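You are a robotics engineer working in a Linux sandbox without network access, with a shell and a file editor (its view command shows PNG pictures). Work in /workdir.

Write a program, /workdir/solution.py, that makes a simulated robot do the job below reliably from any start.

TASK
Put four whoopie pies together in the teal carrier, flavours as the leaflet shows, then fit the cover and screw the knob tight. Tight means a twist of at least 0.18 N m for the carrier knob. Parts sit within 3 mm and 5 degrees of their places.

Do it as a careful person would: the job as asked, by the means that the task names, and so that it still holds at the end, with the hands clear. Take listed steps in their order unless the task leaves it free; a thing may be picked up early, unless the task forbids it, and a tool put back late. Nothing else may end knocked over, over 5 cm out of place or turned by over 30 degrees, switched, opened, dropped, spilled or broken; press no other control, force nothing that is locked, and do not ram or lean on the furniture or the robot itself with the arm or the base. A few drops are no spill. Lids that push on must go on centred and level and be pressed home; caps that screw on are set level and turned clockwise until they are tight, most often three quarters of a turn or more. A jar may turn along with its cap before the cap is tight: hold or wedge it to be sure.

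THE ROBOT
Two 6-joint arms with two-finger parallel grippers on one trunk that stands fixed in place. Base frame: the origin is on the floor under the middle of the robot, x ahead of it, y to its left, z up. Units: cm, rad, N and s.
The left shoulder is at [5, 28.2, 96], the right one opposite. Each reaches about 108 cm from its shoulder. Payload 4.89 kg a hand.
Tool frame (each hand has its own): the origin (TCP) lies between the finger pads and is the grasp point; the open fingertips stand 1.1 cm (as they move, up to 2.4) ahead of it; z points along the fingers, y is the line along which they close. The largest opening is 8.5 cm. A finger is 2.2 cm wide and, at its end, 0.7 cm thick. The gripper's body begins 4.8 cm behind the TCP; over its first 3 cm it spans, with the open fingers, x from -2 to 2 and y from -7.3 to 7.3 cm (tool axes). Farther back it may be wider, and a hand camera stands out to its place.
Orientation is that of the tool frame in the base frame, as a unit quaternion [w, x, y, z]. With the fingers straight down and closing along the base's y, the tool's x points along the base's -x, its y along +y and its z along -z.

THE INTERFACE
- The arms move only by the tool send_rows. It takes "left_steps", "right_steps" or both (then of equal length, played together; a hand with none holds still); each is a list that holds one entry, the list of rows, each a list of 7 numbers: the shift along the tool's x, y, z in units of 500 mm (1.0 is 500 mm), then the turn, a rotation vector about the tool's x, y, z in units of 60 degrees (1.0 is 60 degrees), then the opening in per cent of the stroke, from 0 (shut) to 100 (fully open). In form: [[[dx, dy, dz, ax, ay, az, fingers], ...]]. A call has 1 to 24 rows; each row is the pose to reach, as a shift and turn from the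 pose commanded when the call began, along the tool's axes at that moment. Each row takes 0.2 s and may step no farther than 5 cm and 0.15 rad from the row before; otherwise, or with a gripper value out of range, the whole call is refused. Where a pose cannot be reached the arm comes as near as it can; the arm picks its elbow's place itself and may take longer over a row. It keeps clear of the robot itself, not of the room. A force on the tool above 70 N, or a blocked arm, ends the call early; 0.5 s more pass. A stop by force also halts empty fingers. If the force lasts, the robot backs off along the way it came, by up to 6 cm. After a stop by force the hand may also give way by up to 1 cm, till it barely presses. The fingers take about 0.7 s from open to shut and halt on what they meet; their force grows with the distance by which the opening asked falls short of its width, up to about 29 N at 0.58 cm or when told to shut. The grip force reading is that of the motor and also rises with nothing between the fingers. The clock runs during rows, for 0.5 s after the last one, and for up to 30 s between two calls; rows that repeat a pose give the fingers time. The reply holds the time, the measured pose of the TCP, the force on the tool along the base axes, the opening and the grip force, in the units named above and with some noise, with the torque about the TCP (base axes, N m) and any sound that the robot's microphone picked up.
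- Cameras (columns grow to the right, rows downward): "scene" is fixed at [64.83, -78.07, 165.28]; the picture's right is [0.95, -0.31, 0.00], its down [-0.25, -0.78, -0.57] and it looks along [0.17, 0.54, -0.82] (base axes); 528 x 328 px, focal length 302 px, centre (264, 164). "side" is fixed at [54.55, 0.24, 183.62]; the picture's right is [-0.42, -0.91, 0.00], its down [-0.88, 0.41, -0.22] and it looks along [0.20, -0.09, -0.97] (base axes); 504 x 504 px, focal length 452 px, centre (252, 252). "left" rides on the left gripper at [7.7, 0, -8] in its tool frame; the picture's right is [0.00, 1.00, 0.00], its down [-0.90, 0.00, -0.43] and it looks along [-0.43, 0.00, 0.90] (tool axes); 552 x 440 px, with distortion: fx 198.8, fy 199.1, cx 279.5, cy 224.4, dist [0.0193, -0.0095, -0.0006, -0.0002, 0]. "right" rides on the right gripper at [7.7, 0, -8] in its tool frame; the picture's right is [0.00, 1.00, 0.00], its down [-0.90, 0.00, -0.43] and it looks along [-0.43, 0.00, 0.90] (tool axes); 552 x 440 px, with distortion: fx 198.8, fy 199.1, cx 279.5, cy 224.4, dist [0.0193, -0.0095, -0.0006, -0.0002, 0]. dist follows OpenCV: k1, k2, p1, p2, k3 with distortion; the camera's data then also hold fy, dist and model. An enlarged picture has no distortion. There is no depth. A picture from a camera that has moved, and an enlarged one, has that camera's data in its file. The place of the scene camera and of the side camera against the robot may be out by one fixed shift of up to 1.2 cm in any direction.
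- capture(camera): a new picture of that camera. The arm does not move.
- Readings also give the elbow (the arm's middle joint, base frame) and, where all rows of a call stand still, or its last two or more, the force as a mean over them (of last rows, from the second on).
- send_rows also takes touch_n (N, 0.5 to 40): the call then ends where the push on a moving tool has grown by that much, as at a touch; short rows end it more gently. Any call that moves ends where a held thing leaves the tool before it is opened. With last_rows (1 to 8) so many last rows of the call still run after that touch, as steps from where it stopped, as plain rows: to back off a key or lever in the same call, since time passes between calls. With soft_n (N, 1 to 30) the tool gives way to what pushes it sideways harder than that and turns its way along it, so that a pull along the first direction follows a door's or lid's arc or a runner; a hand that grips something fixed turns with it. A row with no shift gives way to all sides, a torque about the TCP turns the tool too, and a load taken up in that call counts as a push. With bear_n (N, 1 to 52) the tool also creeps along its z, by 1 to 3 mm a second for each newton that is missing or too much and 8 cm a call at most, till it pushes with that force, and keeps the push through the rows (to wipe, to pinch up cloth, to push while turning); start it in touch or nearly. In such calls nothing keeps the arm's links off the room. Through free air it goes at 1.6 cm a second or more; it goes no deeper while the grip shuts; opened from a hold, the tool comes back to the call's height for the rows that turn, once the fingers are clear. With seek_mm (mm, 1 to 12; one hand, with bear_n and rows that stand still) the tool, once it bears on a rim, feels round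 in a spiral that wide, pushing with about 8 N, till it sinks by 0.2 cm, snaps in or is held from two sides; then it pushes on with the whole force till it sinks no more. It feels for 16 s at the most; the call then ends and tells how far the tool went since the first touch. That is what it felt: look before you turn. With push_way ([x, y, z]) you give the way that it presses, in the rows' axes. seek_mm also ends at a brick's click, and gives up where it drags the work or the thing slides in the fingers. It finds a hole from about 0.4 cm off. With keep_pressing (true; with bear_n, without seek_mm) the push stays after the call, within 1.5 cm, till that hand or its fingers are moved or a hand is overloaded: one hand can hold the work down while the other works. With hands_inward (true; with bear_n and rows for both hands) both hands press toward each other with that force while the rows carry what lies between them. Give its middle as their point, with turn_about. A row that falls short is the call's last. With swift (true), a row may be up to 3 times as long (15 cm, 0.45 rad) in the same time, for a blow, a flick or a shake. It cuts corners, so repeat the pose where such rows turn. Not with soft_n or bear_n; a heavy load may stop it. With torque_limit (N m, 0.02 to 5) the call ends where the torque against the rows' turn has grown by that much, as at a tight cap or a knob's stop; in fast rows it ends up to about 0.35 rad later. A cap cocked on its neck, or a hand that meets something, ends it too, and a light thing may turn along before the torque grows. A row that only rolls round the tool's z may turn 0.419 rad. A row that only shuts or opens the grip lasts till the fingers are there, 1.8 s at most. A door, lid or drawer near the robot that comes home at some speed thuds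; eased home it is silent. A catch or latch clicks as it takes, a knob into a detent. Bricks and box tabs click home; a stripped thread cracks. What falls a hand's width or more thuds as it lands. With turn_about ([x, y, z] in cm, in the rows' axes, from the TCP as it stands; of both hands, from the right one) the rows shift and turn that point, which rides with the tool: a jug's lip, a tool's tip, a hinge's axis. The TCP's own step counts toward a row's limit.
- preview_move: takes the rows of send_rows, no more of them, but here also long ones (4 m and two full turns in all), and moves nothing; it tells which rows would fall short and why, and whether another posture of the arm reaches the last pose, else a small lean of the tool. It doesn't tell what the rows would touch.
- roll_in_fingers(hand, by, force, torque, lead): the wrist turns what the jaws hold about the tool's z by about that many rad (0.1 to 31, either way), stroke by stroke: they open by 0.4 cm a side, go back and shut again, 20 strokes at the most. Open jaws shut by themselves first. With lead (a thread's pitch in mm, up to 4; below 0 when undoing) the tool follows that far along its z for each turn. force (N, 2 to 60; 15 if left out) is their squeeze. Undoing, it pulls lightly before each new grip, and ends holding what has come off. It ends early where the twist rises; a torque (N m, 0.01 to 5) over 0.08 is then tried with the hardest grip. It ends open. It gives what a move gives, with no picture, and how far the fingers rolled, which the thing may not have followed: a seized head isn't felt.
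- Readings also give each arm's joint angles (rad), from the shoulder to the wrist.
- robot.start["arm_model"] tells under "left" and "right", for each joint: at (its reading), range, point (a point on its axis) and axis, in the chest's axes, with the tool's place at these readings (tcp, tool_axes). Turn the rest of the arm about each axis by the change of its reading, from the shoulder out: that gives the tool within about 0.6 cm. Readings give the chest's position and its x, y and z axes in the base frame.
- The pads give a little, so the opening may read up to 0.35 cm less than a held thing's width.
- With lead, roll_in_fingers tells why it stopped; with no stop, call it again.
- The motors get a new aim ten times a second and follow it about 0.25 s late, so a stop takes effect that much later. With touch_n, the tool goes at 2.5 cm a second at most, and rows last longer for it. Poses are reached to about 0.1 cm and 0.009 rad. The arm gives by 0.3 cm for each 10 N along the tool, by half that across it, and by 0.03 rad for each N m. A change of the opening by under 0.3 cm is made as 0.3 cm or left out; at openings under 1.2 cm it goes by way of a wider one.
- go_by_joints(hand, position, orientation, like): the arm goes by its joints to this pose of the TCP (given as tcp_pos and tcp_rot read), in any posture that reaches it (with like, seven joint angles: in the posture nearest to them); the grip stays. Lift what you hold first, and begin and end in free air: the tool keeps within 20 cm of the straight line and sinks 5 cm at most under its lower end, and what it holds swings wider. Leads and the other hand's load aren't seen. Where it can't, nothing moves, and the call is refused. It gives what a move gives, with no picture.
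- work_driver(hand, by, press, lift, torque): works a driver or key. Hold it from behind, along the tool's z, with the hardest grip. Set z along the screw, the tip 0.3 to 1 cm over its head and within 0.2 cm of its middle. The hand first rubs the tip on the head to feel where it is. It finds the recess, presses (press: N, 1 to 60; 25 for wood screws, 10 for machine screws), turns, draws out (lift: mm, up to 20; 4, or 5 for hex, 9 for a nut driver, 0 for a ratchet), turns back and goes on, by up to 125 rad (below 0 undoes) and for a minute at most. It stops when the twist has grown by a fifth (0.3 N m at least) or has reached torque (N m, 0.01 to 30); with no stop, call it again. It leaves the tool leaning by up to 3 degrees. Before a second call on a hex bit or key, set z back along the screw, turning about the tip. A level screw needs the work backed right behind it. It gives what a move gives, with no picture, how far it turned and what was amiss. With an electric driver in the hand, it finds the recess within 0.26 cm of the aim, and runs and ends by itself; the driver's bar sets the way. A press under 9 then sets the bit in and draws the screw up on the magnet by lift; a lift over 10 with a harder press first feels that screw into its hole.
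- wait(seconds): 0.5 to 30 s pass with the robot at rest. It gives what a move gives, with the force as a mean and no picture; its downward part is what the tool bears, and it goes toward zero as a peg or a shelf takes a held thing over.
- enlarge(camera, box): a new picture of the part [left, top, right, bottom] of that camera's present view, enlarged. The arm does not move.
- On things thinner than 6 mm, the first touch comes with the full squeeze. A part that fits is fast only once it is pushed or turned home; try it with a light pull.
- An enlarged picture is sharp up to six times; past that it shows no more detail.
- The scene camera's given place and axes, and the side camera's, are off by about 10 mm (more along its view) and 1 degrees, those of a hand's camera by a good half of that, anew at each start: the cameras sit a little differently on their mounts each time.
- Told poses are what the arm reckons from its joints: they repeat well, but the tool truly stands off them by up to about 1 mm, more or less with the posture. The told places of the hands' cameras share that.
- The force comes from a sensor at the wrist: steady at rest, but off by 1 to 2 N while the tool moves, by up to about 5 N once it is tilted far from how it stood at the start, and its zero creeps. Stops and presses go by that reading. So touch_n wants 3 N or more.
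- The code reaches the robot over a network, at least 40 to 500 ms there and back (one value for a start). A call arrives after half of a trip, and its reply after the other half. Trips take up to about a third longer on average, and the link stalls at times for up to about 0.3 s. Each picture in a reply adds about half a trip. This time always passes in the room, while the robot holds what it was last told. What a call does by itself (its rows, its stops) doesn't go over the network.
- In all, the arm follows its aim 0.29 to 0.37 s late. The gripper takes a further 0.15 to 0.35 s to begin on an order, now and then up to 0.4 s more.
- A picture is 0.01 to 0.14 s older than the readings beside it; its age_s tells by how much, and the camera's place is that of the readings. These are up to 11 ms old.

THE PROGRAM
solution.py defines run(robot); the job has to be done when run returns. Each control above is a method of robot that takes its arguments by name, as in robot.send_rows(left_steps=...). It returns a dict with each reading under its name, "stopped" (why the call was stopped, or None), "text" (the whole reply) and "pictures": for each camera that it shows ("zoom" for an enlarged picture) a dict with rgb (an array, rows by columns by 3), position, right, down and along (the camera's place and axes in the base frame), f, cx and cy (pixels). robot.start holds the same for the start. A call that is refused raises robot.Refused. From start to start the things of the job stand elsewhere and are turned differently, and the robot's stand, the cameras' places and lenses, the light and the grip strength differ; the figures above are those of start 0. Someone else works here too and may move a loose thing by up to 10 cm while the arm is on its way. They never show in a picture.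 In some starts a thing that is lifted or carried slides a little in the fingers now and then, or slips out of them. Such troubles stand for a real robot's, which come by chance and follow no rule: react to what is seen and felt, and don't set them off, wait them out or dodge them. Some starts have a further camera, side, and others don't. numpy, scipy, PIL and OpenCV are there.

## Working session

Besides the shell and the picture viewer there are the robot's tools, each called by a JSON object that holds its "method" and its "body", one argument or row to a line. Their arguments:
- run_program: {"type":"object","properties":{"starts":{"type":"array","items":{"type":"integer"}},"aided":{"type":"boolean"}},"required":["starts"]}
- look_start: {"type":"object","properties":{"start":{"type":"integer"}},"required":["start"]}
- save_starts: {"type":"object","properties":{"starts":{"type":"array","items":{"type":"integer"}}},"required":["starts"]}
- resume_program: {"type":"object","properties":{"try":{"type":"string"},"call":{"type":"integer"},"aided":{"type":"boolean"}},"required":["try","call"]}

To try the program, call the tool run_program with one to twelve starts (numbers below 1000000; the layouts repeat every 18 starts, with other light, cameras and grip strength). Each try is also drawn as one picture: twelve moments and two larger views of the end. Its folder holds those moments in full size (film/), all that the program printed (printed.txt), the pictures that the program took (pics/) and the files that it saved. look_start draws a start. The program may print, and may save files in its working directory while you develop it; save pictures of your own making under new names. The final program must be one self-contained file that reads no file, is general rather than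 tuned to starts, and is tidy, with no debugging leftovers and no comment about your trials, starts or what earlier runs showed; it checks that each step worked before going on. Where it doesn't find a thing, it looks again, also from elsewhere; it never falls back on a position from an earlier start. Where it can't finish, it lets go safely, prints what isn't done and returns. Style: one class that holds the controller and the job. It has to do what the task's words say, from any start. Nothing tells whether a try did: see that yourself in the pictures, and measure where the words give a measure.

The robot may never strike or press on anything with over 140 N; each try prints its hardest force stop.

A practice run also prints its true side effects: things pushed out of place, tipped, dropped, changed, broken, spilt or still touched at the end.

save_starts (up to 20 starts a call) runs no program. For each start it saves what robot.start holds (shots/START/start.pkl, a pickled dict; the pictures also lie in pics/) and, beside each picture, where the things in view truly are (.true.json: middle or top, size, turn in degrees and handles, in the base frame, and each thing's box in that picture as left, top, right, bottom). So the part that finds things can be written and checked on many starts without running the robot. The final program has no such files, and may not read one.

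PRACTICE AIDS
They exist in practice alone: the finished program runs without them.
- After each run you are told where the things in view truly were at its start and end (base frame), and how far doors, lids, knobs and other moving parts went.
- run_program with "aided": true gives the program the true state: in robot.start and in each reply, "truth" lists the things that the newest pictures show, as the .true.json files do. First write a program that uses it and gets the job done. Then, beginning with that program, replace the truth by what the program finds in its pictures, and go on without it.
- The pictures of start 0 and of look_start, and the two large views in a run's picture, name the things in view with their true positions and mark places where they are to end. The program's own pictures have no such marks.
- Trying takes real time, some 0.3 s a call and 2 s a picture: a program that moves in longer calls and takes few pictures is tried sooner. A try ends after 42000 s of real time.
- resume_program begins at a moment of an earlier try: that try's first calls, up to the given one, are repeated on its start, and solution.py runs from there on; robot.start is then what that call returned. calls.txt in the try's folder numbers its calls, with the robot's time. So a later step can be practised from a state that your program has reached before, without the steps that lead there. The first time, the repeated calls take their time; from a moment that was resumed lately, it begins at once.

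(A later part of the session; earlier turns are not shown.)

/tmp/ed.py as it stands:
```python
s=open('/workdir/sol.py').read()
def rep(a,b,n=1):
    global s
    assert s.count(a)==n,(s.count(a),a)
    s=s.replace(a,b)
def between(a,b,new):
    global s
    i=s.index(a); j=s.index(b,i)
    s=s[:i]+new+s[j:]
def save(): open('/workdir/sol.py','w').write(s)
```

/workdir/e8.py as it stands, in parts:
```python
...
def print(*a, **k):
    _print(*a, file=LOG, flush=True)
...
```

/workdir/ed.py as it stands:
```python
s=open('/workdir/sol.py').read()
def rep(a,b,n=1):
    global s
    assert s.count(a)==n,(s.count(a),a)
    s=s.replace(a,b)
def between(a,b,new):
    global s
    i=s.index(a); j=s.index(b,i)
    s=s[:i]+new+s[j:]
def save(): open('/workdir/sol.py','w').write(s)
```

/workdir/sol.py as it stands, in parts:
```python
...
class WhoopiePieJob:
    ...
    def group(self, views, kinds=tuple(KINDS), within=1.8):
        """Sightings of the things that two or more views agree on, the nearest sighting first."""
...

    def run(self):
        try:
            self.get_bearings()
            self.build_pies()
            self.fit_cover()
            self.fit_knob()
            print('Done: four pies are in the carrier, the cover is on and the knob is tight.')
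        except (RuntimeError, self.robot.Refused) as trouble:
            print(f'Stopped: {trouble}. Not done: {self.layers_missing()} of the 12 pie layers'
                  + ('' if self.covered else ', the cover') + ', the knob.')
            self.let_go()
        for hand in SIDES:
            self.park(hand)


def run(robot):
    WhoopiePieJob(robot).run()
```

{"method": "run_program", "body": {
  "starts": [90,94,95,96,97,98,99,100,101,102,103,104]
}}

```text
start 90: the program ran to its end; ended at 1147 s after 557 calls; force stops 0; side effects: none; picture: runs/037_start90/film.png
truly, at the start (base frame, cm): pie carrier middle [88.3, -14.3, 78.8], turned -91.0 degrees; chocolate cake cap middle [86.5, 8.5, 75.3], turned -162.0 degrees; marshmallow filling middle [87.4, -36.5, 75.0], turned -77.0 degrees; chocolate cake cap middle [83.8, 16.6, 75.3], turned -72.0 degrees; red velvet cake cap middle [78.3, 5.7, 75.3], turned -122.0 degrees; marshmallow filling middle [72.7, -48.0, 75.0], turned -77.0 degrees; red velvet cake cap middle [91.9, 19.3, 75.3], turned -2.0 degrees; chocolate cake cap middle [81.0, 24.8, 75.3], turned -82.0 degrees; mint filling middle [71.0, -40.2, 75.0], turned -77.0 degrees; chocolate cake cap middle [72.9, 22.1, 75.3], turned 68.0 degrees; vanilla cake cap middle [75.6, 13.9, 75.3], turned -42.0 degrees; strawberry filling middle [79.1, -38.4, 75.0], turned -77.0 degrees; vanilla cake cap middle [94.6, 11.2, 75.3], turned 138.0 degrees; carrier cover middle [87.9, -53.1, 78.3], turned -77.0 degrees; carrier knob middle [89.2, 27.5, 75.9], turned -72.0 degrees
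truly, at the end (base frame, cm): pie carrier middle [88.3, -14.4, 78.8], turned -90.0 degrees; chocolate cake cap middle [92.5, -18.6, 76.3], turned 167.0 degrees; marshmallow filling middle [84.1, -10.2, 77.8], turned -26.0 degrees; chocolate cake cap middle [84.1, -10.1, 79.4], turned -131.0 degrees; red velvet cake cap middle [84.0, -18.7, 76.3], turned -134.0 degrees; marshmallow filling middle [84.0, -18.8, 77.8], turned -80.0 degrees; red velvet cake cap middle [84.0, -18.7, 79.4], turned -30.0 degrees; chocolate cake cap middle [84.1, -10.2, 76.3], turned -74.0 degrees; mint filling middle [92.5, -18.6, 77.8], turned -71.0 degrees; chocolate cake cap middle [92.4, -18.6, 79.4], turned 9.0 degrees; vanilla cake cap middle [92.5, -10.1, 76.3], turned -31.0 degrees; strawberry filling middle [92.6, -10.1, 77.8], turned -55.0 degrees; vanilla cake cap middle [92.5, -10.2, 79.4], turned 129.0 degrees; carrier cover middle [88.2, -14.4, 78.5], turned -76.0 degrees; carrier knob middle [88.3, -14.4, 83.9], turned -87.0 degrees; filling tray middle [83.5, -49.1, 74.5], turned -77.0 degrees
Done: four pies are in the carrier, the cover is on and the knob is tight.

start 94: the program ran to its end; ended at 1484 s after 596 calls; force stops 0; side effects: none; picture: runs/037_start94/film.png
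truly, at the start (base frame, cm): pie carrier middle [88.1, -12.2, 78.8], turned -101.0 degrees; chocolate cake cap middle [81.3, 10.6, 75.3], turned 173.0 degrees; marshmallow filling middle [93.0, -32.4, 75.0], turned -94.0 degrees; chocolate cake cap middle [82.3, 19.2, 75.3], turned -97.0 degrees; red velvet cake cap middle [72.7, 11.7, 75.3], turned -147.0 degrees; marshmallow filling middle [75.7, -39.3, 75.0], turned -94.0 degrees; red velvet cake cap middle [90.8, 18.1, 75.3], turned -27.0 degrees; chocolate cake cap middle [83.4, 27.7, 75.3], turned -107.0 degrees; mint filling middle [76.3, -31.3, 75.0], turned -94.0 degrees; chocolate cake cap middle [74.8, 28.8, 75.3], turned 43.0 degrees; vanilla cake cap middle [73.8, 20.2, 75.3], turned -67.0 degrees; strawberry filling middle [84.5, -31.9, 75.0], turned -94.0 degrees; vanilla cake cap middle [89.8, 9.6, 75.3], turned 113.0 degrees; carrier cover middle [88.8, -48.5, 78.3], turned -94.0 degrees; carrier knob middle [91.9, 26.7, 75.9], turned -97.0 degrees
truly, at the end (base frame, cm): pie carrier middle [88.1, -12.2, 78.8], turned -101.0 degrees; chocolate cake cap middle [91.3, -17.1, 76.3], turned -112.0 degrees; marshmallow filling middle [84.8, -7.2, 77.8], turned -134.0 degrees; chocolate cake cap middle [91.4, -17.1, 79.4], turned -97.0 degrees; red velvet cake cap middle [83.1, -15.5, 76.3], turned -148.0 degrees; marshmallow filling middle [83.2, -15.5, 77.8], turned -94.0 degrees; red velvet cake cap middle [83.1, -15.5, 79.4], turned -16.0 degrees; chocolate cake cap middle [84.6, -7.3, 76.3], turned -115.0 degrees; mint filling middle [91.3, -17.1, 77.8], turned -104.0 degrees; chocolate cake cap middle [84.8, -7.2, 79.4], turned -1.0 degrees; vanilla cake cap middle [93.1, -8.8, 76.3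], turned -67.0 degrees; strawberry filling middle [93.0, -8.8, 77.8], turned -94.0 degrees; vanilla cake cap middle [92.9, -8.9, 79.4], turned 113.0 degrees; carrier cover middle [88.1, -12.1, 78.5], turned -104.0 degrees; carrier knob middle [88.1, -12.2, 83.9], turned -109.0 degrees; filling tray middle [85.8, -43.5, 74.5], turned -94.0 degrees
Done: four pies are in the carrier, the cover is on and the knob is tight.

start 95: the program ran to its end; ended at 1193 s after 525 calls; force stops 0; side effects: none; picture: runs/037_start95/film.png
truly, at the start (base frame, cm): pie carrier middle [81.0, -13.7, 78.8], turned -89.0 degrees; chocolate cake cap middle [77.9, 4.1, 75.3], turned -180.0 degrees; marshmallow filling middle [81.9, -31.7, 75.0], turned -84.0 degrees; chocolate cake cap middle [77.8, 12.7, 75.3], turned -90.0 degrees; red velvet cake cap middle [69.3, 4.0, 75.3], turned -140.0 degrees; marshmallow filling middle [66.0, -41.4, 75.0], turned -84.0 degrees; red velvet cake cap middle [86.4, 12.7, 75.3], turned -20.0 degrees; chocolate cake cap middle [77.8, 21.3, 75.3], turned -100.0 degrees; mint filling middle [65.2, -33.4, 75.0], turned -84.0 degrees; chocolate cake cap middle [69.2, 21.2, 75.3], turned 50.0 degrees; vanilla cake cap middle [69.2, 12.6, 75.3], turned -60.0 degrees; strawberry filling middle [73.4, -32.6, 75.0], turned -84.0 degrees; vanilla cake cap middle [86.5, 4.1, 75.3], turned 120.0 degrees; carrier cover middle [80.5, -48.2, 78.3], turned -84.0 degrees; carrier knob middle [86.4, 21.3, 75.9], turned -90.0 degrees
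truly, at the end (base frame, cm): pie carrier middle [81.0, -13.7, 78.8], turned -89.0 degrees; chocolate cake cap middle [85.3, -17.9, 76.3], turned -175.0 degrees; marshmallow filling middle [76.7, -9.6, 77.8], turned -135.0 degrees; chocolate cake cap middle [76.7, -9.6, 79.4], turned -115.0 degrees; red velvet cake cap middle [76.9, -18.1, 76.3], turned -138.0 degrees; marshmallow filling middle [76.9, -18.1, 77.8], turned -83.0 degrees; red velvet cake cap middle [76.8, -18.0, 79.4], turned -18.0 degrees; chocolate cake cap middle [76.7, -9.6, 76.3], turned -103.0 degrees; mint filling middle [85.2, -17.8, 77.8], turned -83.0 degrees; chocolate cake cap middle [85.2, -17.9, 79.4], turned 20.0 degrees; vanilla cake cap middle [85.2, -9.4, 76.3], turned -60.0 degrees; strawberry filling middle [85.3, -9.4, 77.8], turned -59.0 degrees; vanilla cake cap middle [85.3, -9.4, 79.4], turned 75.0 degrees; carrier cover middle [80.9, -13.7, 78.5], turned -84.0 degrees; carrier knob middle [81.0, -13.7, 83.9], turned -104.0 degrees; filling tray middle [76.7, -43.8, 74.5], turned -84.0 degrees
Done: four pies are in the carrier, the cover is on and the knob is tight.

start 96: the program ran to its end; ended at 1245 s after 587 calls; force stops 0; side effects: none; picture: runs/037_start96/film.png
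truly, at the start (base frame, cm): pie carrier middle [90.1, -17.4, 78.8], turned -100.0 degrees; chocolate cake cap middle [83.6, 9.2, 75.3], turned -166.0 degrees; marshmallow filling middle [91.6, -37.3, 75.0], turned -89.0 degrees; chocolate cake cap middle [81.5, 17.5, 75.3], turned -76.0 degrees; red velvet cake cap middle [75.2, 7.1, 75.3], turned -126.0 degrees; marshmallow filling middle [74.9, -45.7, 75.0], turned -89.0 degrees; red velvet cake cap middle [89.9, 19.6, 75.3], turned -6.0 degrees; chocolate cake cap middle [79.5, 25.9, 75.3], turned -86.0 degrees; mint filling middle [74.8, -37.7, 75.0], turned -89.0 degrees; chocolate cake cap middle [71.1, 23.9, 75.3], turned 64.0 degrees; vanilla cake cap middle [73.2, 15.5, 75.3], turned -46.0 degrees; strawberry filling middle [83.1, -37.5, 75.0], turned -89.0 degrees; vanilla cake cap middle [91.9, 11.2, 75.3], turned 134.0 degrees; carrier cover middle [88.8, -53.7, 78.3], turned -89.0 degrees; carrier knob middle [87.8, 27.9, 75.9], turned -76.0 degrees; cake tray middle [81.5, 17.5, 74.5], turned -76.0 degrees
truly, at the end (base frame, cm): pie carrier middle [90.1, -17.3, 78.8], turned -100.0 degrees; chocolate cake cap middle [93.4, -22.2, 76.3], turned -101.0 degrees; marshmallow filling middle [86.6, -12.4, 77.8], turned -139.0 degrees; chocolate cake cap middle [86.5, -12.4, 79.4], turned -115.0 degrees; red velvet cake cap middle [85.2, -20.8, 76.3], turned -116.0 degrees; marshmallow filling middle [85.2, -20.8, 77.8], turned -89.0 degrees; red velvet cake cap middle [85.2, -20.8, 79.4], turned 5.0 degrees; chocolate cake cap middle [86.5, -12.4, 76.3], turned -95.0 degrees; mint filling middle [93.5, -22.2, 77.8], turned -99.0 degrees; chocolate cake cap middle [93.5, -22.2, 79.4], turned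 14.0 degrees; vanilla cake cap middle [95.0, -14.0, 76.3], turned -50.0 degrees; strawberry filling middle [95.0, -14.0, 77.8], turned -59.0 degrees; vanilla cake cap middle [95.0, -13.9, 79.4], turned 125.0 degrees; carrier cover middle [90.0, -17.3, 78.5], turned -96.0 degrees; carrier knob middle [90.1, -17.3, 83.9], turned -83.0 degrees; filling tray middle [85.3, -49.0, 74.5], turned -89.0 degrees
Done: four pies are in the carrier, the cover is on and the knob is tight.

start 97: the program ran to its end; ended at 1112 s after 541 calls; force stops 0; side effects: none; picture: runs/037_start97/film.png
truly, at the start (base frame, cm): pie carrier middle [80.7, -16.7, 78.8], turned -96.0 degrees; chocolate cake cap middle [80.5, 6.5, 75.3], turned -169.0 degrees; marshmallow filling middle [85.5, -35.5, 75.0], turned -91.0 degrees; chocolate cake cap middle [78.9, 15.0, 75.3], turned -79.0 degrees; red velvet cake cap middle [72.1, 4.9, 75.3], turned -129.0 degrees; marshmallow filling middle [68.5, -43.1, 75.0], turned -91.0 degrees; red velvet cake cap middle [87.4, 16.6, 75.3], turned -9.0 degrees; chocolate cake cap middle [77.3, 23.4, 75.3], turned -89.0 degrees; mint filling middle [68.7, -35.1, 75.0], turned -91.0 degrees; chocolate cake cap middle [68.9, 21.8, 75.3], turned 61.0 degrees; vanilla cake cap middle [70.5, 13.4, 75.3], turned -49.0 degrees; strawberry filling middle [77.0, -35.3, 75.0], turned -91.0 degrees; vanilla cake cap middle [89.0, 8.1, 75.3], turned 131.0 degrees; carrier cover middle [82.1, -51.7, 78.3], turned -91.0 degrees; carrier knob middle [85.8, 25.0, 75.9], turned -79.0 degrees
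truly, at the end (base frame, cm): pie carrier middle [80.7, -16.7, 78.8], turned -96.0 degrees; chocolate cake cap middle [84.5, -21.3, 76.3], turned 176.0 degrees; marshmallow filling middle [76.9, -12.0, 77.8], turned -137.0 degrees; chocolate cake cap middle [76.9, -12.1, 79.4], turned -103.0 degrees; red velvet cake cap middle [76.0, -20.4, 76.3], turned -135.0 degrees; marshmallow filling middle [76.1, -20.4, 77.8], turned -94.0 degrees; red velvet cake cap middle [76.1, -20.4, 79.4], turned -17.0 degrees; chocolate cake cap middle [76.9, -12.0, 76.3], turned -94.0 degrees; mint filling middle [84.4, -21.3, 77.8], turned -96.0 degrees; chocolate cake cap middle [84.5, -21.3, 79.4], turned 26.0 degrees; vanilla cake cap middle [85.4, -12.9, 76.3], turned -54.0 degrees; strawberry filling middle [85.5, -12.9, 77.8], turned -54.0 degrees; vanilla cake cap middle [85.5, -13.0, 79.4], turned 133.0 degrees; carrier cover middle [80.7, -16.6, 78.5], turned -96.0 degrees; carrier knob middle [80.7, -16.7, 83.9], turned -92.0 degrees; filling tray middle [78.8, -46.8, 74.5], turned -91.0 degrees
Done: four pies are in the carrier, the cover is on and the knob is tight.

start 98: the program ran to its end; ended at 1471 s after 643 calls; force stops 0; side effects: none; picture: runs/037_start98/film.png
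truly, at the start (base frame, cm): pie carrier middle [85.1, -10.6, 78.8], turned -93.0 degrees; chocolate cake cap middle [81.6, 15.9, 75.3], turned 173.0 degrees; marshmallow filling middle [91.9, -32.7, 75.0], turned -94.0 degrees; chocolate cake cap middle [82.7, 24.4, 75.3], turned -97.0 degrees; red velvet cake cap middle [73.0, 16.9, 75.3], turned -147.0 degrees; marshmallow filling middle [74.6, -39.6, 75.0], turned -94.0 degrees; red velvet cake cap middle [91.2, 23.3, 75.3], turned -27.0 degrees; chocolate cake cap middle [83.7, 32.9, 75.3], turned -107.0 degrees; mint filling middle [75.1, -31.6, 75.0], turned -94.0 degrees; chocolate cake cap middle [75.2, 34.0, 75.3], turned 43.0 degrees; vanilla cake cap middle [74.1, 25.5, 75.3], turned -67.0 degrees; strawberry filling middle [83.4, -32.1, 75.0], turned -94.0 degrees; vanilla cake cap middle [90.1, 14.8, 75.3], turned 113.0 degrees; carrier cover middle [87.7, -48.8, 78.3], turned -94.0 degrees; carrier knob middle [92.3, 31.8, 75.9], turned -97.0 degrees; cake tray middle [82.7, 24.4, 74.5], turned -97.0 degrees
truly, at the end (base frame, cm): pie carrier middle [85.1, -10.6, 78.8], turned -93.0 degrees; chocolate cake cap middle [89.0, -15.1, 76.3], turned 172.0 degrees; marshmallow filling middle [81.1, -6.1, 77.8], turned -134.0 degrees; chocolate cake cap middle [89.0, -15.1, 79.4], turned -133.0 degrees; red velvet cake cap middle [80.6, -14.7, 76.3], turned -147.0 degrees; marshmallow filling middle [80.5, -14.6, 77.8], turned -89.0 degrees; red velvet cake cap middle [80.5, -14.6, 79.4], turned -21.0 degrees; chocolate cake cap middle [81.1, -6.2, 76.3], turned -106.0 degrees; mint filling middle [89.1, -15.1, 77.8], turned -95.0 degrees; chocolate cake cap middle [81.1, -6.1, 79.4], turned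 10.0 degrees; vanilla cake cap middle [89.5, -6.6, 76.3], turned -69.0 degrees; strawberry filling middle [89.5, -6.5, 77.8], turned -64.0 degrees; vanilla cake cap middle [89.5, -6.6, 79.4], turned 113.0 degrees; carrier cover middle [85.0, -10.7, 78.5], turned -99.0 degrees; carrier knob middle [85.1, -10.6, 83.9], turned -109.0 degrees; filling tray middle [84.6, -43.7, 74.5], turned -94.0 degrees
Done: four pies are in the carrier, the cover is on and the knob is tight.

start 99: the program ran to its end; ended at 1255 s after 552 calls; force stops 0; side effects: none; picture: runs/037_start99/film.png
truly, at the start (base frame, cm): pie carrier middle [78.4, -12.0, 78.8], turned -106.0 degrees; chocolate cake cap middle [81.6, 8.4, 75.3], turned 178.0 degrees; marshmallow filling middle [81.6, -33.0, 75.0], turned -92.0 degrees; chocolate cake cap middle [81.9, 16.9, 75.3], turned -92.0 degrees; red velvet cake cap middle [73.0, 8.7, 75.3], turned -142.0 degrees; marshmallow filling middle [64.5, -40.3, 75.0], turned -92.0 degrees; red velvet cake cap middle [90.5, 16.6, 75.3], turned -22.0 degrees; chocolate cake cap middle [82.2, 25.5, 75.3], turned -102.0 degrees; mint filling middle [64.8, -32.3, 75.0], turned -92.0 degrees; chocolate cake cap middle [73.6, 25.8, 75.3], turned 48.0 degrees; vanilla cake cap middle [73.3, 17.3, 75.3], turned -62.0 degrees; strawberry filling middle [73.1, -32.7, 75.0], turned -92.0 degrees; vanilla cake cap middle [90.2, 8.0, 75.3], turned 118.0 degrees; carrier cover middle [77.8, -49.2, 78.3], turned -92.0 degrees; carrier knob middle [90.8, 25.2, 75.9], turned -92.0 degrees; filling tray middle [74.6, -44.2, 74.5], turned -92.0 degrees
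truly, at the end (base frame, cm): pie carrier middle [78.4, -12.0, 78.8], turned -106.0 degrees; chocolate cake cap middle [81.2, -17.3, 76.3], turned 174.0 degrees; marshmallow filling middle [75.5, -6.8, 77.8], turned -149.0 degrees; chocolate cake cap middle [75.5, -6.8, 79.4], turned -139.0 degrees; red velvet cake cap middle [73.1, -14.9, 76.3], turned -147.0 degrees; marshmallow filling middle [73.2, -14.8, 77.8], turned -93.0 degrees; red velvet cake cap middle [73.2, -14.9, 79.4], turned -20.0 degrees; chocolate cake cap middle [75.5, -6.9, 76.3], turned -102.0 degrees; mint filling middle [81.2, -17.3, 77.8], turned -108.0 degrees; chocolate cake cap middle [81.1, -17.3, 79.4], turned 1.0 degrees; vanilla cake cap middle [83.5, -9.2, 76.3], turned -52.0 degrees; strawberry filling middle [83.6, -9.2, 77.8], turned -57.0 degrees; vanilla cake cap middle [83.6, -9.2, 79.4], turned 117.0 degrees; carrier cover middle [78.3, -12.0, 78.5], turned -107.0 degrees; carrier knob middle [78.4, -12.0, 83.9], turned -105.0 degrees; filling tray middle [74.6, -44.2, 74.5], turned -92.0 degrees
Done: four pies are in the carrier, the cover is on and the knob is tight.

start 100: the program ran to its end; ended at 1158 s after 527 calls; force stops 0; side effects: none; picture: runs/037_start100/film.png
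truly, at the start (base frame, cm): pie carrier middle [79.8, -16.4, 78.8], turned -99.0 degrees; chocolate cake cap middle [74.9, 7.7, 75.3], turned 164.0 degrees; marshmallow filling middle [84.5, -35.2, 75.0], turned -87.0 degrees; chocolate cake cap middle [77.2, 16.0, 75.3], turned -106.0 degrees; red velvet cake cap middle [66.6, 10.0, 75.3], turned -156.0 degrees; marshmallow filling middle [68.1, -44.0, 75.0], turned -87.0 degrees; red velvet cake cap middle [85.5, 13.7, 75.3], turned -36.0 degrees; chocolate cake cap middle [79.5, 24.3, 75.3], turned -116.0 degrees; mint filling middle [67.7, -36.0, 75.0], turned -87.0 degrees; chocolate cake cap middle [71.2, 26.6, 75.3], turned 34.0 degrees; vanilla cake cap middle [68.9, 18.3, 75.3], turned -76.0 degrees; strawberry filling middle [76.0, -35.6, 75.0], turned -87.0 degrees; vanilla cake cap middle [83.2, 5.4, 75.3], turned 104.0 degrees; carrier cover middle [82.2, -51.6, 78.3], turned -87.0 degrees; carrier knob middle [87.8, 22.0, 75.9], turned -106.0 degrees; cake tray middle [77.2, 16.0, 74.5], turned -106.0 degrees
truly, at the end (base frame, cm): pie carrier middle [79.8, -16.3, 78.8], turned -99.0 degrees; chocolate cake cap middle [83.3, -21.2, 76.3], turned 160.0 degrees; marshmallow filling middle [76.3, -11.5, 77.8], turned -143.0 degrees; chocolate cake cap middle [83.4, -21.2, 79.4], turned -145.0 degrees; red velvet cake cap middle [75.0, -19.9, 76.3], turned -156.0 degrees; marshmallow filling middle [74.9, -19.9, 77.8], turned -87.0 degrees; red velvet cake cap middle [75.0, -19.9, 79.4], turned -45.0 degrees; chocolate cake cap middle [76.3, -11.4, 76.3], turned -121.0 degrees; mint filling middle [83.3, -21.2, 77.8], turned -93.0 degrees; chocolate cake cap middle [76.3, -11.6, 79.4], turned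 -6.0 degrees; vanilla cake cap middle [84.6, -12.8, 76.3], turned -75.0 degrees; strawberry filling middle [84.5, -12.7, 77.8], turned -63.0 degrees; vanilla cake cap middle [84.6, -12.8, 79.4], turned 105.0 degrees; carrier cover middle [79.8, -16.3, 78.5], turned -97.0 degrees; carrier knob middle [79.8, -16.3, 83.9], turned -118.0 degrees; filling tray middle [78.5, -47.0, 74.5], turned -87.0 degrees
Done: four pies are in the carrier, the cover is on and the knob is tight.

start 101: the program ran to its end; ended at 1164 s after 518 calls; force stops 0; side effects: none; picture: runs/037_start101/film.png
truly, at the start (base frame, cm): pie carrier middle [76.7, -16.4, 78.8], turned 5.0 degrees; chocolate cake cap middle [82.2, 5.4, 75.3], turned -167.0 degrees; marshmallow filling middle [84.7, -35.2, 75.0], turned -86.0 degrees; chocolate cake cap middle [80.3, 13.8, 75.3], turned -77.0 degrees; red velvet cake cap middle [73.9, 3.4, 75.3], turned -127.0 degrees; marshmallow filling middle [68.5, -44.5, 75.0], turned -86.0 degrees; red velvet cake cap middle [88.6, 15.7, 75.3], turned -7.0 degrees; chocolate cake cap middle [78.3, 22.1, 75.3], turned -87.0 degrees; mint filling middle [67.9, -36.5, 75.0], turned -86.0 degrees; chocolate cake cap middle [69.9, 20.2, 75.3], turned 63.0 degrees; vanilla cake cap middle [71.9, 11.8, 75.3], turned -47.0 degrees; strawberry filling middle [76.2, -35.9, 75.0], turned -86.0 degrees; vanilla cake cap middle [90.6, 7.4, 75.3], turned 133.0 degrees; carrier cover middle [82.8, -51.7, 78.3], turned -86.0 degrees; carrier knob middle [86.7, 24.1, 75.9], turned -77.0 degrees; cake tray middle [80.3, 13.8, 74.5], turned -77.0 degrees
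truly, at the end (base frame, cm): pie carrier middle [76.7, -16.4, 78.8], turned 5.0 degrees; chocolate cake cap middle [81.3, -20.2, 76.3], turned -165.0 degrees; marshmallow filling middle [72.1, -12.5, 77.8], turned -131.0 degrees; chocolate cake cap middle [72.1, -12.5, 79.4], turned -96.0 degrees; red velvet cake cap middle [72.8, -20.9, 76.3], turned -122.0 degrees; marshmallow filling middle [72.9, -20.9, 77.8], turned -75.0 degrees; red velvet cake cap middle [72.8, -21.0, 79.4], turned 14.0 degrees; chocolate cake cap middle [72.1, -12.5, 76.3], turned -97.0 degrees; mint filling middle [81.2, -20.3, 77.8], turned -86.0 degrees; chocolate cake cap middle [81.2, -20.2, 79.4], turned 39.0 degrees; vanilla cake cap middle [80.5, -11.8, 76.3], turned -42.0 degrees; strawberry filling middle [80.5, -11.8, 77.8], turned -55.0 degrees; vanilla cake cap middle [80.6, -11.7, 79.4], turned 139.0 degrees; carrier cover middle [76.7, -16.4, 78.5], turned -81.0 degrees; carrier knob middle [76.7, -16.4, 83.9], turned -84.0 degrees; filling tray middle [79.1, -47.2, 74.5], turned -86.0 degrees
Done: four pies are in the carrier, the cover is on and the knob is tight.

start 102: the program ran to its end; ended at 1240 s after 587 calls; force stops 0; side effects: none; picture: runs/037_start102/film.png
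truly, at the start (base frame, cm): pie carrier middle [76.8, -15.1, 78.8], turned -87.0 degrees; chocolate cake cap middle [79.8, 7.5, 75.3], turned -165.0 degrees; marshmallow filling middle [84.8, -34.7, 75.0], turned -88.0 degrees; chocolate cake cap middle [77.6, 15.8, 75.3], turned -75.0 degrees; red velvet cake cap middle [71.5, 5.3, 75.3], turned -125.0 degrees; marshmallow filling middle [68.4, -43.4, 75.0], turned -88.0 degrees; red velvet cake cap middle [85.9, 18.0, 75.3], turned -5.0 degrees; chocolate cake cap middle [75.4, 24.1, 75.3], turned -85.0 degrees; mint filling middle [68.0, -35.4, 75.0], turned -88.0 degrees; chocolate cake cap middle [67.1, 21.9, 75.3], turned 65.0 degrees; vanilla cake cap middle [69.3, 13.6, 75.3], turned -45.0 degrees; strawberry filling middle [76.3, -35.0, 75.0], turned -88.0 degrees; vanilla cake cap middle [88.1, 9.7, 75.3], turned 135.0 degrees; carrier cover middle [82.4, -51.1, 78.3], turned -88.0 degrees; carrier knob middle [83.7, 26.3, 75.9], turned -75.0 degrees; cake tray middle [77.6, 15.8, 74.5], turned -75.0 degrees
truly, at the end (base frame, cm): pie carrier middle [76.8, -15.1, 78.8], turned -87.0 degrees; chocolate cake cap middle [81.2, -19.2, 76.3], turned -156.0 degrees; marshmallow filling middle [72.3, -11.1, 77.8], turned -134.0 degrees; chocolate cake cap middle [72.3, -11.1, 79.4], turned -95.0 degrees; red velvet cake cap middle [72.7, -19.6, 76.3], turned -115.0 degrees; marshmallow filling middle [72.7, -19.5, 77.8], turned -88.0 degrees; red velvet cake cap middle [72.7, -19.5, 79.4], turned 6.0 degrees; chocolate cake cap middle [72.3, -11.1, 76.3], turned -34.0 degrees; mint filling middle [81.1, -19.2, 77.8], turned -88.0 degrees; chocolate cake cap middle [81.1, -19.3, 79.4], turned 39.0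 degrees; vanilla cake cap middle [80.8, -10.7, 76.3], turned -41.0 degrees; strawberry filling middle [80.8, -10.6, 77.8], turned -63.0 degrees; vanilla cake cap middle [80.8, -10.6, 79.4], turned 135.0 degrees; carrier cover middle [76.8, -15.1, 78.5], turned -81.0 degrees; carrier knob middle [76.8, -15.1, 83.9], turned -85.0 degrees; filling tray middle [78.8, -46.4, 74.5], turned -88.0 degrees
Done: four pies are in the carrier, the cover is on and the knob is tight.

start 103: the program ran to its end; ended at 1212 s after 563 calls; force stops 0; side effects: none; picture: runs/037_start103/film.png
truly, at the start (base frame, cm): pie carrier middle [81.5, -13.2, 78.8], turned -91.0 degrees; chocolate cake cap middle [75.6, 8.0, 75.3], turned 175.0 degrees; marshmallow filling middle [84.9, -33.6, 75.0], turned -90.0 degrees; chocolate cake cap middle [76.4, 16.5, 75.3], turned -95.0 degrees; red velvet cake cap middle [67.0, 8.7, 75.3], turned -145.0 degrees; marshmallow filling middle [68.1, -41.7, 75.0], turned -90.0 degrees; red velvet cake cap middle [84.9, 15.7, 75.3], turned -25.0 degrees; chocolate cake cap middle [77.1, 25.1, 75.3], turned -105.0 degrees; mint filling middle [68.1, -33.7, 75.0], turned -90.0 degrees; chocolate cake cap middle [68.6, 25.9, 75.3], turned 45.0 degrees; vanilla cake cap middle [67.8, 17.3, 75.3], turned -65.0 degrees; strawberry filling middle [76.4, -33.6, 75.0], turned -90.0 degrees; vanilla cake cap middle [84.1, 7.2, 75.3], turned 115.0 degrees; carrier cover middle [81.8, -49.9, 78.3], turned -90.0 degrees; carrier knob middle [85.7, 24.3, 75.9], turned -95.0 degrees; cake tray middle [76.4, 16.5, 74.5], turned -95.0 degrees
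truly, at the end (base frame, cm): pie carrier middle [81.5, -13.1, 78.8], turned -91.0 degrees; chocolate cake cap middle [85.7, -17.4, 76.3], turned 174.0 degrees; marshmallow filling middle [77.4, -8.7, 77.8], turned -135.0 degrees; chocolate cake cap middle [85.6, -17.4, 79.4], turned -145.0 degrees; red velvet cake cap middle [77.2, -17.2, 76.3], turned -144.0 degrees; marshmallow filling middle [77.2, -17.2, 77.8], turned -90.0 degrees; red velvet cake cap middle [77.2, -17.2, 79.4], turned -45.0 degrees; chocolate cake cap middle [77.3, -8.8, 76.3], turned -105.0 degrees; mint filling middle [85.6, -17.4, 77.8], turned -90.0 degrees; chocolate cake cap middle [77.4, -8.8, 79.4], turned 20.0 degrees; vanilla cake cap middle [85.9, -9.0, 76.3], turned -65.0 degrees; strawberry filling middle [85.8, -8.9, 77.8], turned -55.0 degrees; vanilla cake cap middle [85.9, -9.0, 79.4], turned 125.0 degrees; carrier cover middle [81.5, -13.1, 78.5], turned -90.0 degrees; carrier knob middle [81.5, -13.1, 83.9], turned -106.0 degrees; filling tray middle [78.4, -45.1, 74.5], turned -90.0 degrees
Done: four pies are in the carrier, the cover is on and the knob is tight.

start 104: the program ran to its end; ended at 1198 s after 563 calls; force stops 0; side effects: none; picture: runs/037_start104/film.png
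truly, at the start (base frame, cm): pie carrier middle [77.2, -14.5, 78.8], turned -87.0 degrees; chocolate cake cap middle [74.6, 10.5, 75.3], turned 169.0 degrees; marshmallow filling middle [82.1, -31.6, 75.0], turned -89.0 degrees; chocolate cake cap middle [76.1, 18.9, 75.3], turned -101.0 degrees; red velvet cake cap middle [66.1, 12.1, 75.3], turned -151.0 degrees; marshmallow filling middle [65.5, -39.9, 75.0], turned -89.0 degrees; red velvet cake cap middle [84.6, 17.3, 75.3], turned -31.0 degrees; chocolate cake cap middle [77.7, 27.4, 75.3], turned -111.0 degrees; mint filling middle [65.3, -31.9, 75.0], turned -89.0 degrees; chocolate cake cap middle [69.3, 29.0, 75.3], turned 39.0 degrees; vanilla cake cap middle [67.7, 20.5, 75.3], turned -71.0 degrees; strawberry filling middle [73.6, -31.8, 75.0], turned -89.0 degrees; vanilla cake cap middle [83.0, 8.9, 75.3], turned 109.0 degrees; carrier cover middle [79.3, -48.0, 78.3], turned -89.0 degrees; carrier knob middle [86.2, 25.8, 75.9], turned -101.0 degrees; filling tray middle [75.8, -43.2, 74.5], turned -89.0 degrees
truly, at the end (base frame, cm): pie carrier middle [77.2, -14.4, 78.8], turned -87.0 degrees; chocolate cake cap middle [81.6, -18.5, 76.3], turned 166.0 degrees; marshmallow filling middle [72.7, -10.4, 77.8], turned -135.0 degrees; chocolate cake cap middle [81.7, -18.5, 79.4], turned -140.0 degrees; red velvet cake cap middle [73.2, -19.0, 76.3], turned -153.0 degrees; marshmallow filling middle [73.2, -18.9, 77.8], turned -87.0 degrees; red velvet cake cap middle [73.1, -18.9, 79.4], turned -19.0 degrees; chocolate cake cap middle [72.8, -10.4, 76.3], turned -108.0 degrees; mint filling middle [81.7, -18.5, 77.8], turned -88.0 degrees; chocolate cake cap middle [72.7, -10.4, 79.4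], turned 11.0 degrees; vanilla cake cap middle [81.2, -10.0, 76.3], turned -71.0 degrees; strawberry filling middle [81.2, -10.0, 77.8], turned -53.0 degrees; vanilla cake cap middle [81.2, -9.9, 79.4], turned 119.0 degrees; carrier cover middle [77.2, -14.5, 78.5], turned -89.0 degrees; carrier knob middle [77.2, -14.4, 83.9], turned -119.0 degrees; filling tray middle [75.8, -43.2, 74.5], turned -89.0 degrees
Done: four pies are in the carrier, the cover is on and the knob is tight.
```

View /workdir/runs/037_start101/film.png

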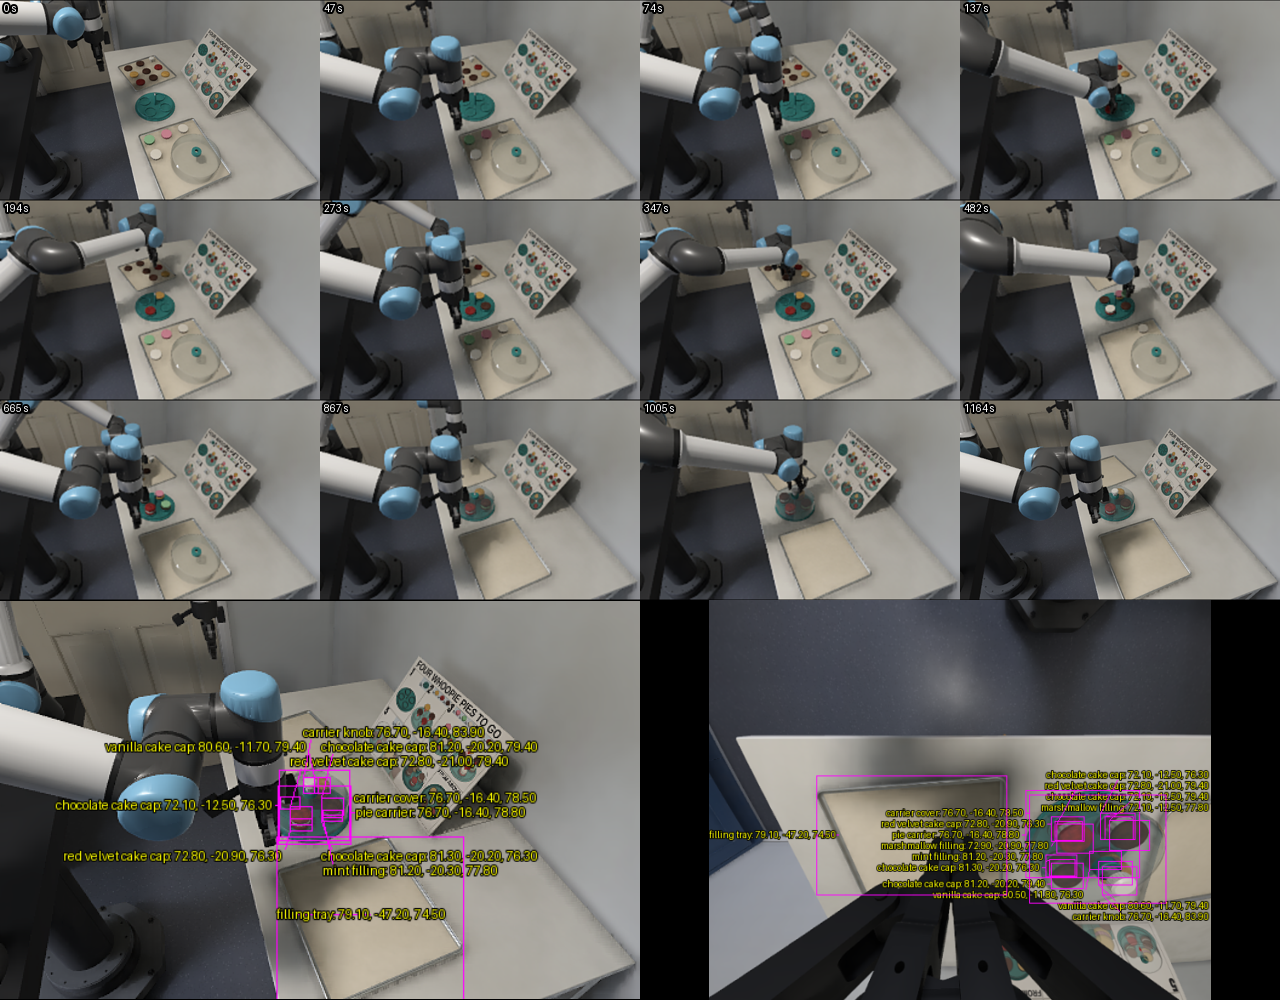

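```bash
cd /workdir; for d in runs/037_start*; do echo "$d $(grep -c ' recover' $d/log.txt) rec, $(grep -c '^ *survey [0-9]' $d/log.txt) surv, refind $(grep -c 'refind_carrier' $d/log.txt), twist $(grep 'twist ->' $d/log.txt | awk '{print $NF}' | tr '\n' ' ') lost $(grep -c 'sight_load -> .*False' $d/log.txt) miss $(grep -c 'sight_part -> .*= None' $d/log.txt) heard: $(grep -o 'thud\|crack' $d/log.txt | sort | uniq -c | tr '\n' ' ') $(grep END $d/log.txt)"; done
```

```text
runs/037_start100 4 rec, 0 surv, refind 0, twist 0.36  lost 0 miss 0 heard:  END t 1157.90 calls 527 pics 121 real 1719.10
runs/037_start101 5 rec, 1 surv, refind 0, twist 0.30  lost 0 miss 1 heard:  END t 1164.00 calls 518 pics 117 real 1712.10
runs/037_start102 6 rec, 2 surv, refind 0, twist 0.29  lost 2 miss 0 heard:  END t 1239.80 calls 587 pics 140 real 1829.72
runs/037_start103 6 rec, 0 surv, refind 0, twist 0.30  lost 0 miss 0 heard:  END t 1212.30 calls 563 pics 122 real 1786.87
runs/037_start104 4 rec, 0 surv, refind 0, twist 0.41  lost 0 miss 0 heard:  END t 1197.50 calls 563 pics 131 real 1785.62
runs/037_start90 6 rec, 0 surv, refind 0, twist 0.31  lost 0 miss 0 heard:  END t 1146.60 calls 557 pics 122 real 1716.44
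runs/037_start94 7 rec, 1 surv, refind 0, twist 0.29  lost 1 miss 0 heard:  END t 1483.60 calls 596 pics 132 real 2021.67
runs/037_start95 4 rec, 1 surv, refind 0, twist 0.38  lost 1 miss 0 heard:  END t 1192.50 calls 525 pics 120 real 1740.23
runs/037_start96 6 rec, 0 surv, refind 0, twist 0.28  lost 0 miss 0 heard:  END t 1244.70 calls 587 pics 129 real 1828.88
runs/037_start97 5 rec, 1 surv, refind 0, twist 0.31  lost 1 miss 0 heard:       1 thud  END t 1112.20 calls 541 pics 125 real 1714.50
runs/037_start98 9 rec, 1 surv, refind 0, twist 0.30  lost 0 miss 1 heard:  END t 1470.60 calls 643 pics 135 real 1981.57
runs/037_start99 6 rec, 0 surv, refind 0, twist 0.34  lost 0 miss 0 heard:  END t 1254.40 calls 552 pics 116 real 1786.43
```

```bash
cd /workdir; for s in 94 95 97 98 101 102; do echo "== $s"; grep -n -B3 -A1 'sight_load -> .*False\|sight_part -> .*= None' runs/037_start$s/log.txt | grep -v "set_gap" | cut -c1-170 | head -14; grep -n '^ *survey [0-9]' runs/037_start$s/log.txt| cut -c1-100; done
```

```text
== 94
221-  sight_part -> right <top chocolate [73.0, 11.76, 0.4] t=2> top 13.00 = view94
222-  sight_part -> right <top chocolate [73.0, 11.79, 0.4] t=2> top 5.00 = view95
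223-   squeezes -> right = False
224:  sight_load -> view96 = False
225-      ~ move right [73.0, 11.8, 5.21] None False calls 6 off [-0.02, -0.01, -0.04] yaw0 lean0 rise
228:  survey 0 top chocolate t 885.20
== 95
187-  sight_part -> right <top vanilla [86.49, 3.97, 0.4] t=2> top 13.00 = view81
188-  sight_part -> right <top vanilla [86.55, 4.01, 0.4] t=2> top 5.00 = view82
189-   squeezes -> right = False
190:  sight_load -> view83 = False
191-      ~ move right [86.37, 4.01, 5.22] None False calls 6 off [0.02, -0.01, -0.03] yaw0 lean8 rise
194:  survey 0 top vanilla t 651.10
== 97
26- pick -> = True [-0.08, 0.0, 2.96] 5.08 0.90 yaw5 lean-0
27-      ! call 56 t 112.80 stopped in row 6 (right hand): the held thing left the tool; the commanded pose is now the thud [72.02, 4.91, 87.57] gap 5.01 0.10 F [-0.60, 0
28-  squeezes -> right = False
29: sight_load -> view24 = False
30-      ~ move right [72.0, 4.94, 13.56] None False calls 6 off [0.02, -0.03, -0.04] yaw5 lean-0 rise
32:  survey 0 bottom red velvet t 117.40
== 98
188- recover t 687.90
189- pick right <top red velvet [73.11, 17.03, 0.43] t=2> top 0 t 687.90
190-  sight_part -> right <top red velvet [73.26, 16.98, 0.4] t=2> top 13.00 = view82
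191:  sight_part -> right <top red velvet [73.26, 16.98, 0.4] t=2> top 5.00 = None
192- pick -> = False
194:  survey 0 top red velvet t 707.80
== 101
72- recover t 276.20
73- pick right <bottom chocolate [74.08, 4.03, 0.49] t=2> bottom 0 t 276.20
74-  sight_part -> right <bottom chocolate [74.07, 4.0, 0.4] t=2> bottom 13.00 = view40
75:  sight_part -> right <bottom chocolate [74.07, 4.0, 0.4] t=2> bottom 5.00 = None
76- pick -> = False
78:  survey 0 bottom chocolate t 293.90
== 102
66-  sight_part -> left <bottom chocolate [75.42, 24.01, 0.4] t=2> bottom 13.00 = view37
67-  sight_part -> left <bottom chocolate [75.47, 24.02, 0.4] t=2> bottom 5.00 = view38
68-   squeezes -> left = False
69:  sight_load -> view39 = False
70-      ~ move left [75.43, 24.06, 5.98] None False calls 6 off [0.07, -0.07, -0.11] yaw0 lean0 rise
--
220-  sight_load -> view94 = True [-0.02, 0.0, 2.3] 5.05 0.90
221- pick -> = True [-0.02, 0.0, 2.3] 5.05 0.90 yaw0 lean-0
222-  squeezes -> right = False
223: sight_load -> view95 = False
224-      ~ move right [80.8, -10.59, 12.9] yaw-0 lean-0 False calls 6 off [-0.07, -0.06, -0.09] yaw-0 lean-0 carry_over
73:  survey 0 bottom chocolate t 260.70
226:  survey 0 top vanilla t 699.30
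```

```bash
cd /workdir; sed -n '194,215p' runs/037_start98/log.txt | grep -i "red velvet" | cut -c1-150 | head -4; sed -n '78,100p' runs/037_start101/log.txt | grep -i "bottom chocolate" | cut -c1-150 | head -5; cat > q.py <<'E'
import glob,re,collections
c=collections.Counter(); fails=[]
for d in sorted(glob.glob('runs/0[23]*_start*')):
    r=int(d[5:8])
    if r<26 or r in (31,32,33,35): continue
    try: L=open(d+'/log.txt').read(); P=open(d+'/printed.txt').read()
    except Exception: continue
    c['runs']+=1
    for m in re.finditer(r'sight_load -> view\d+ = False(?:.*\n){1,8}? *survey 0 (\w+)',L): c['drop '+m.group(1)]+=1
    if 'Done' not in P: fails.append((d[5:],P.strip()[-150:][:90]))
print(c); [print(f) for f in fails]
E
python3 q.py
```

```text
  survey 0 top red velvet t 707.80
   <top red velvet [76.91, 17.77, 0.4] t=1> {'right': np.float32(0.14147814), 'left': np.float32(0.1076055)} [85.04, -10.68, 0.0]
 pick right <top red velvet [76.91, 17.77, 0.4] t=1> top 8 t 739.20
  sight_part -> right <top red velvet [77.08, 17.77, 0.4] t=2> top 13.00 = view91
  survey 0 bottom chocolate t 293.90
   <bottom chocolate [78.37, 6.78, 0.4] t=1> {'right': np.float32(0.1602892), 'left': np.float32(0.1714042)} [76.77, -16.42, 0.0]
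 pick right <bottom chocolate [78.37, 6.78, 0.4] t=1> bottom 0 t 320.20
  sight_part -> right <bottom chocolate [78.42, 6.59, 0.4] t=2> bottom 13.00 = view49
  sight_part -> right <bottom chocolate [78.4, 6.59, 0.4] t=2> bottom 5.00 = view50
Counter({'runs': 60, 'drop top': 13, 'drop bottom': 11, 'drop filling': 2, 'drop knob': 1})
('029_start51', 'Stopped: the carrier cannot be found again. Not done: 0 of the 12 pie layers, the cover, t')
('029_start54', 'Stopped: no chocolate top can be found. Not done: 2 of the 12 pie layers, the cover, the k')
('030_start68', 'Stopped: no white knob can be found. Not done: 0 of the 12 pie layers, the knob.')
('034_start73', 'Stopped: no red velvet top can be found. Not done: 5 of the 12 pie layers, the cover, the ')
('036_start90', 'Stopped: the white knob cannot be brought to its place. Not done: 0 of the 12 pie layers, ')
```

```bash
cd /workdir; cat > e.py <<'E'
exec(open('/workdir/ed.py').read())
rep('''    def run(self):
        try:
''','''    def run(self):
        """Do the job. Whatever stops it, the hands end empty and clear."""
        try:
''')
rep("except (RuntimeError, self.robot.Refused) as trouble:","except Exception as trouble:")
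save()
E
python3 e.py; cp sol.py sol_v10.py; sh mk.sh; tail -22 sol.py
```

```text
        self.rise('right', 20.0)
        if not self.tight:
            raise RuntimeError('the knob does not run down tight')

    def run(self):
        """Do the job. Whatever stops it, the hands end empty and clear."""
        try:
            self.get_bearings()
            self.build_pies()
            self.fit_cover()
            self.fit_knob()
            print('Done: four pies are in the carrier, the cover is on and the knob is tight.')
        except Exception as trouble:
            print(f'Stopped: {trouble}. Not done: {self.layers_missing()} of the 12 pie layers'
                  + ('' if self.covered else ', the cover') + ', the knob.')
            self.let_go()
        for hand in SIDES:
            self.park(hand)


def run(robot):
    WhoopiePieJob(robot).run()
```

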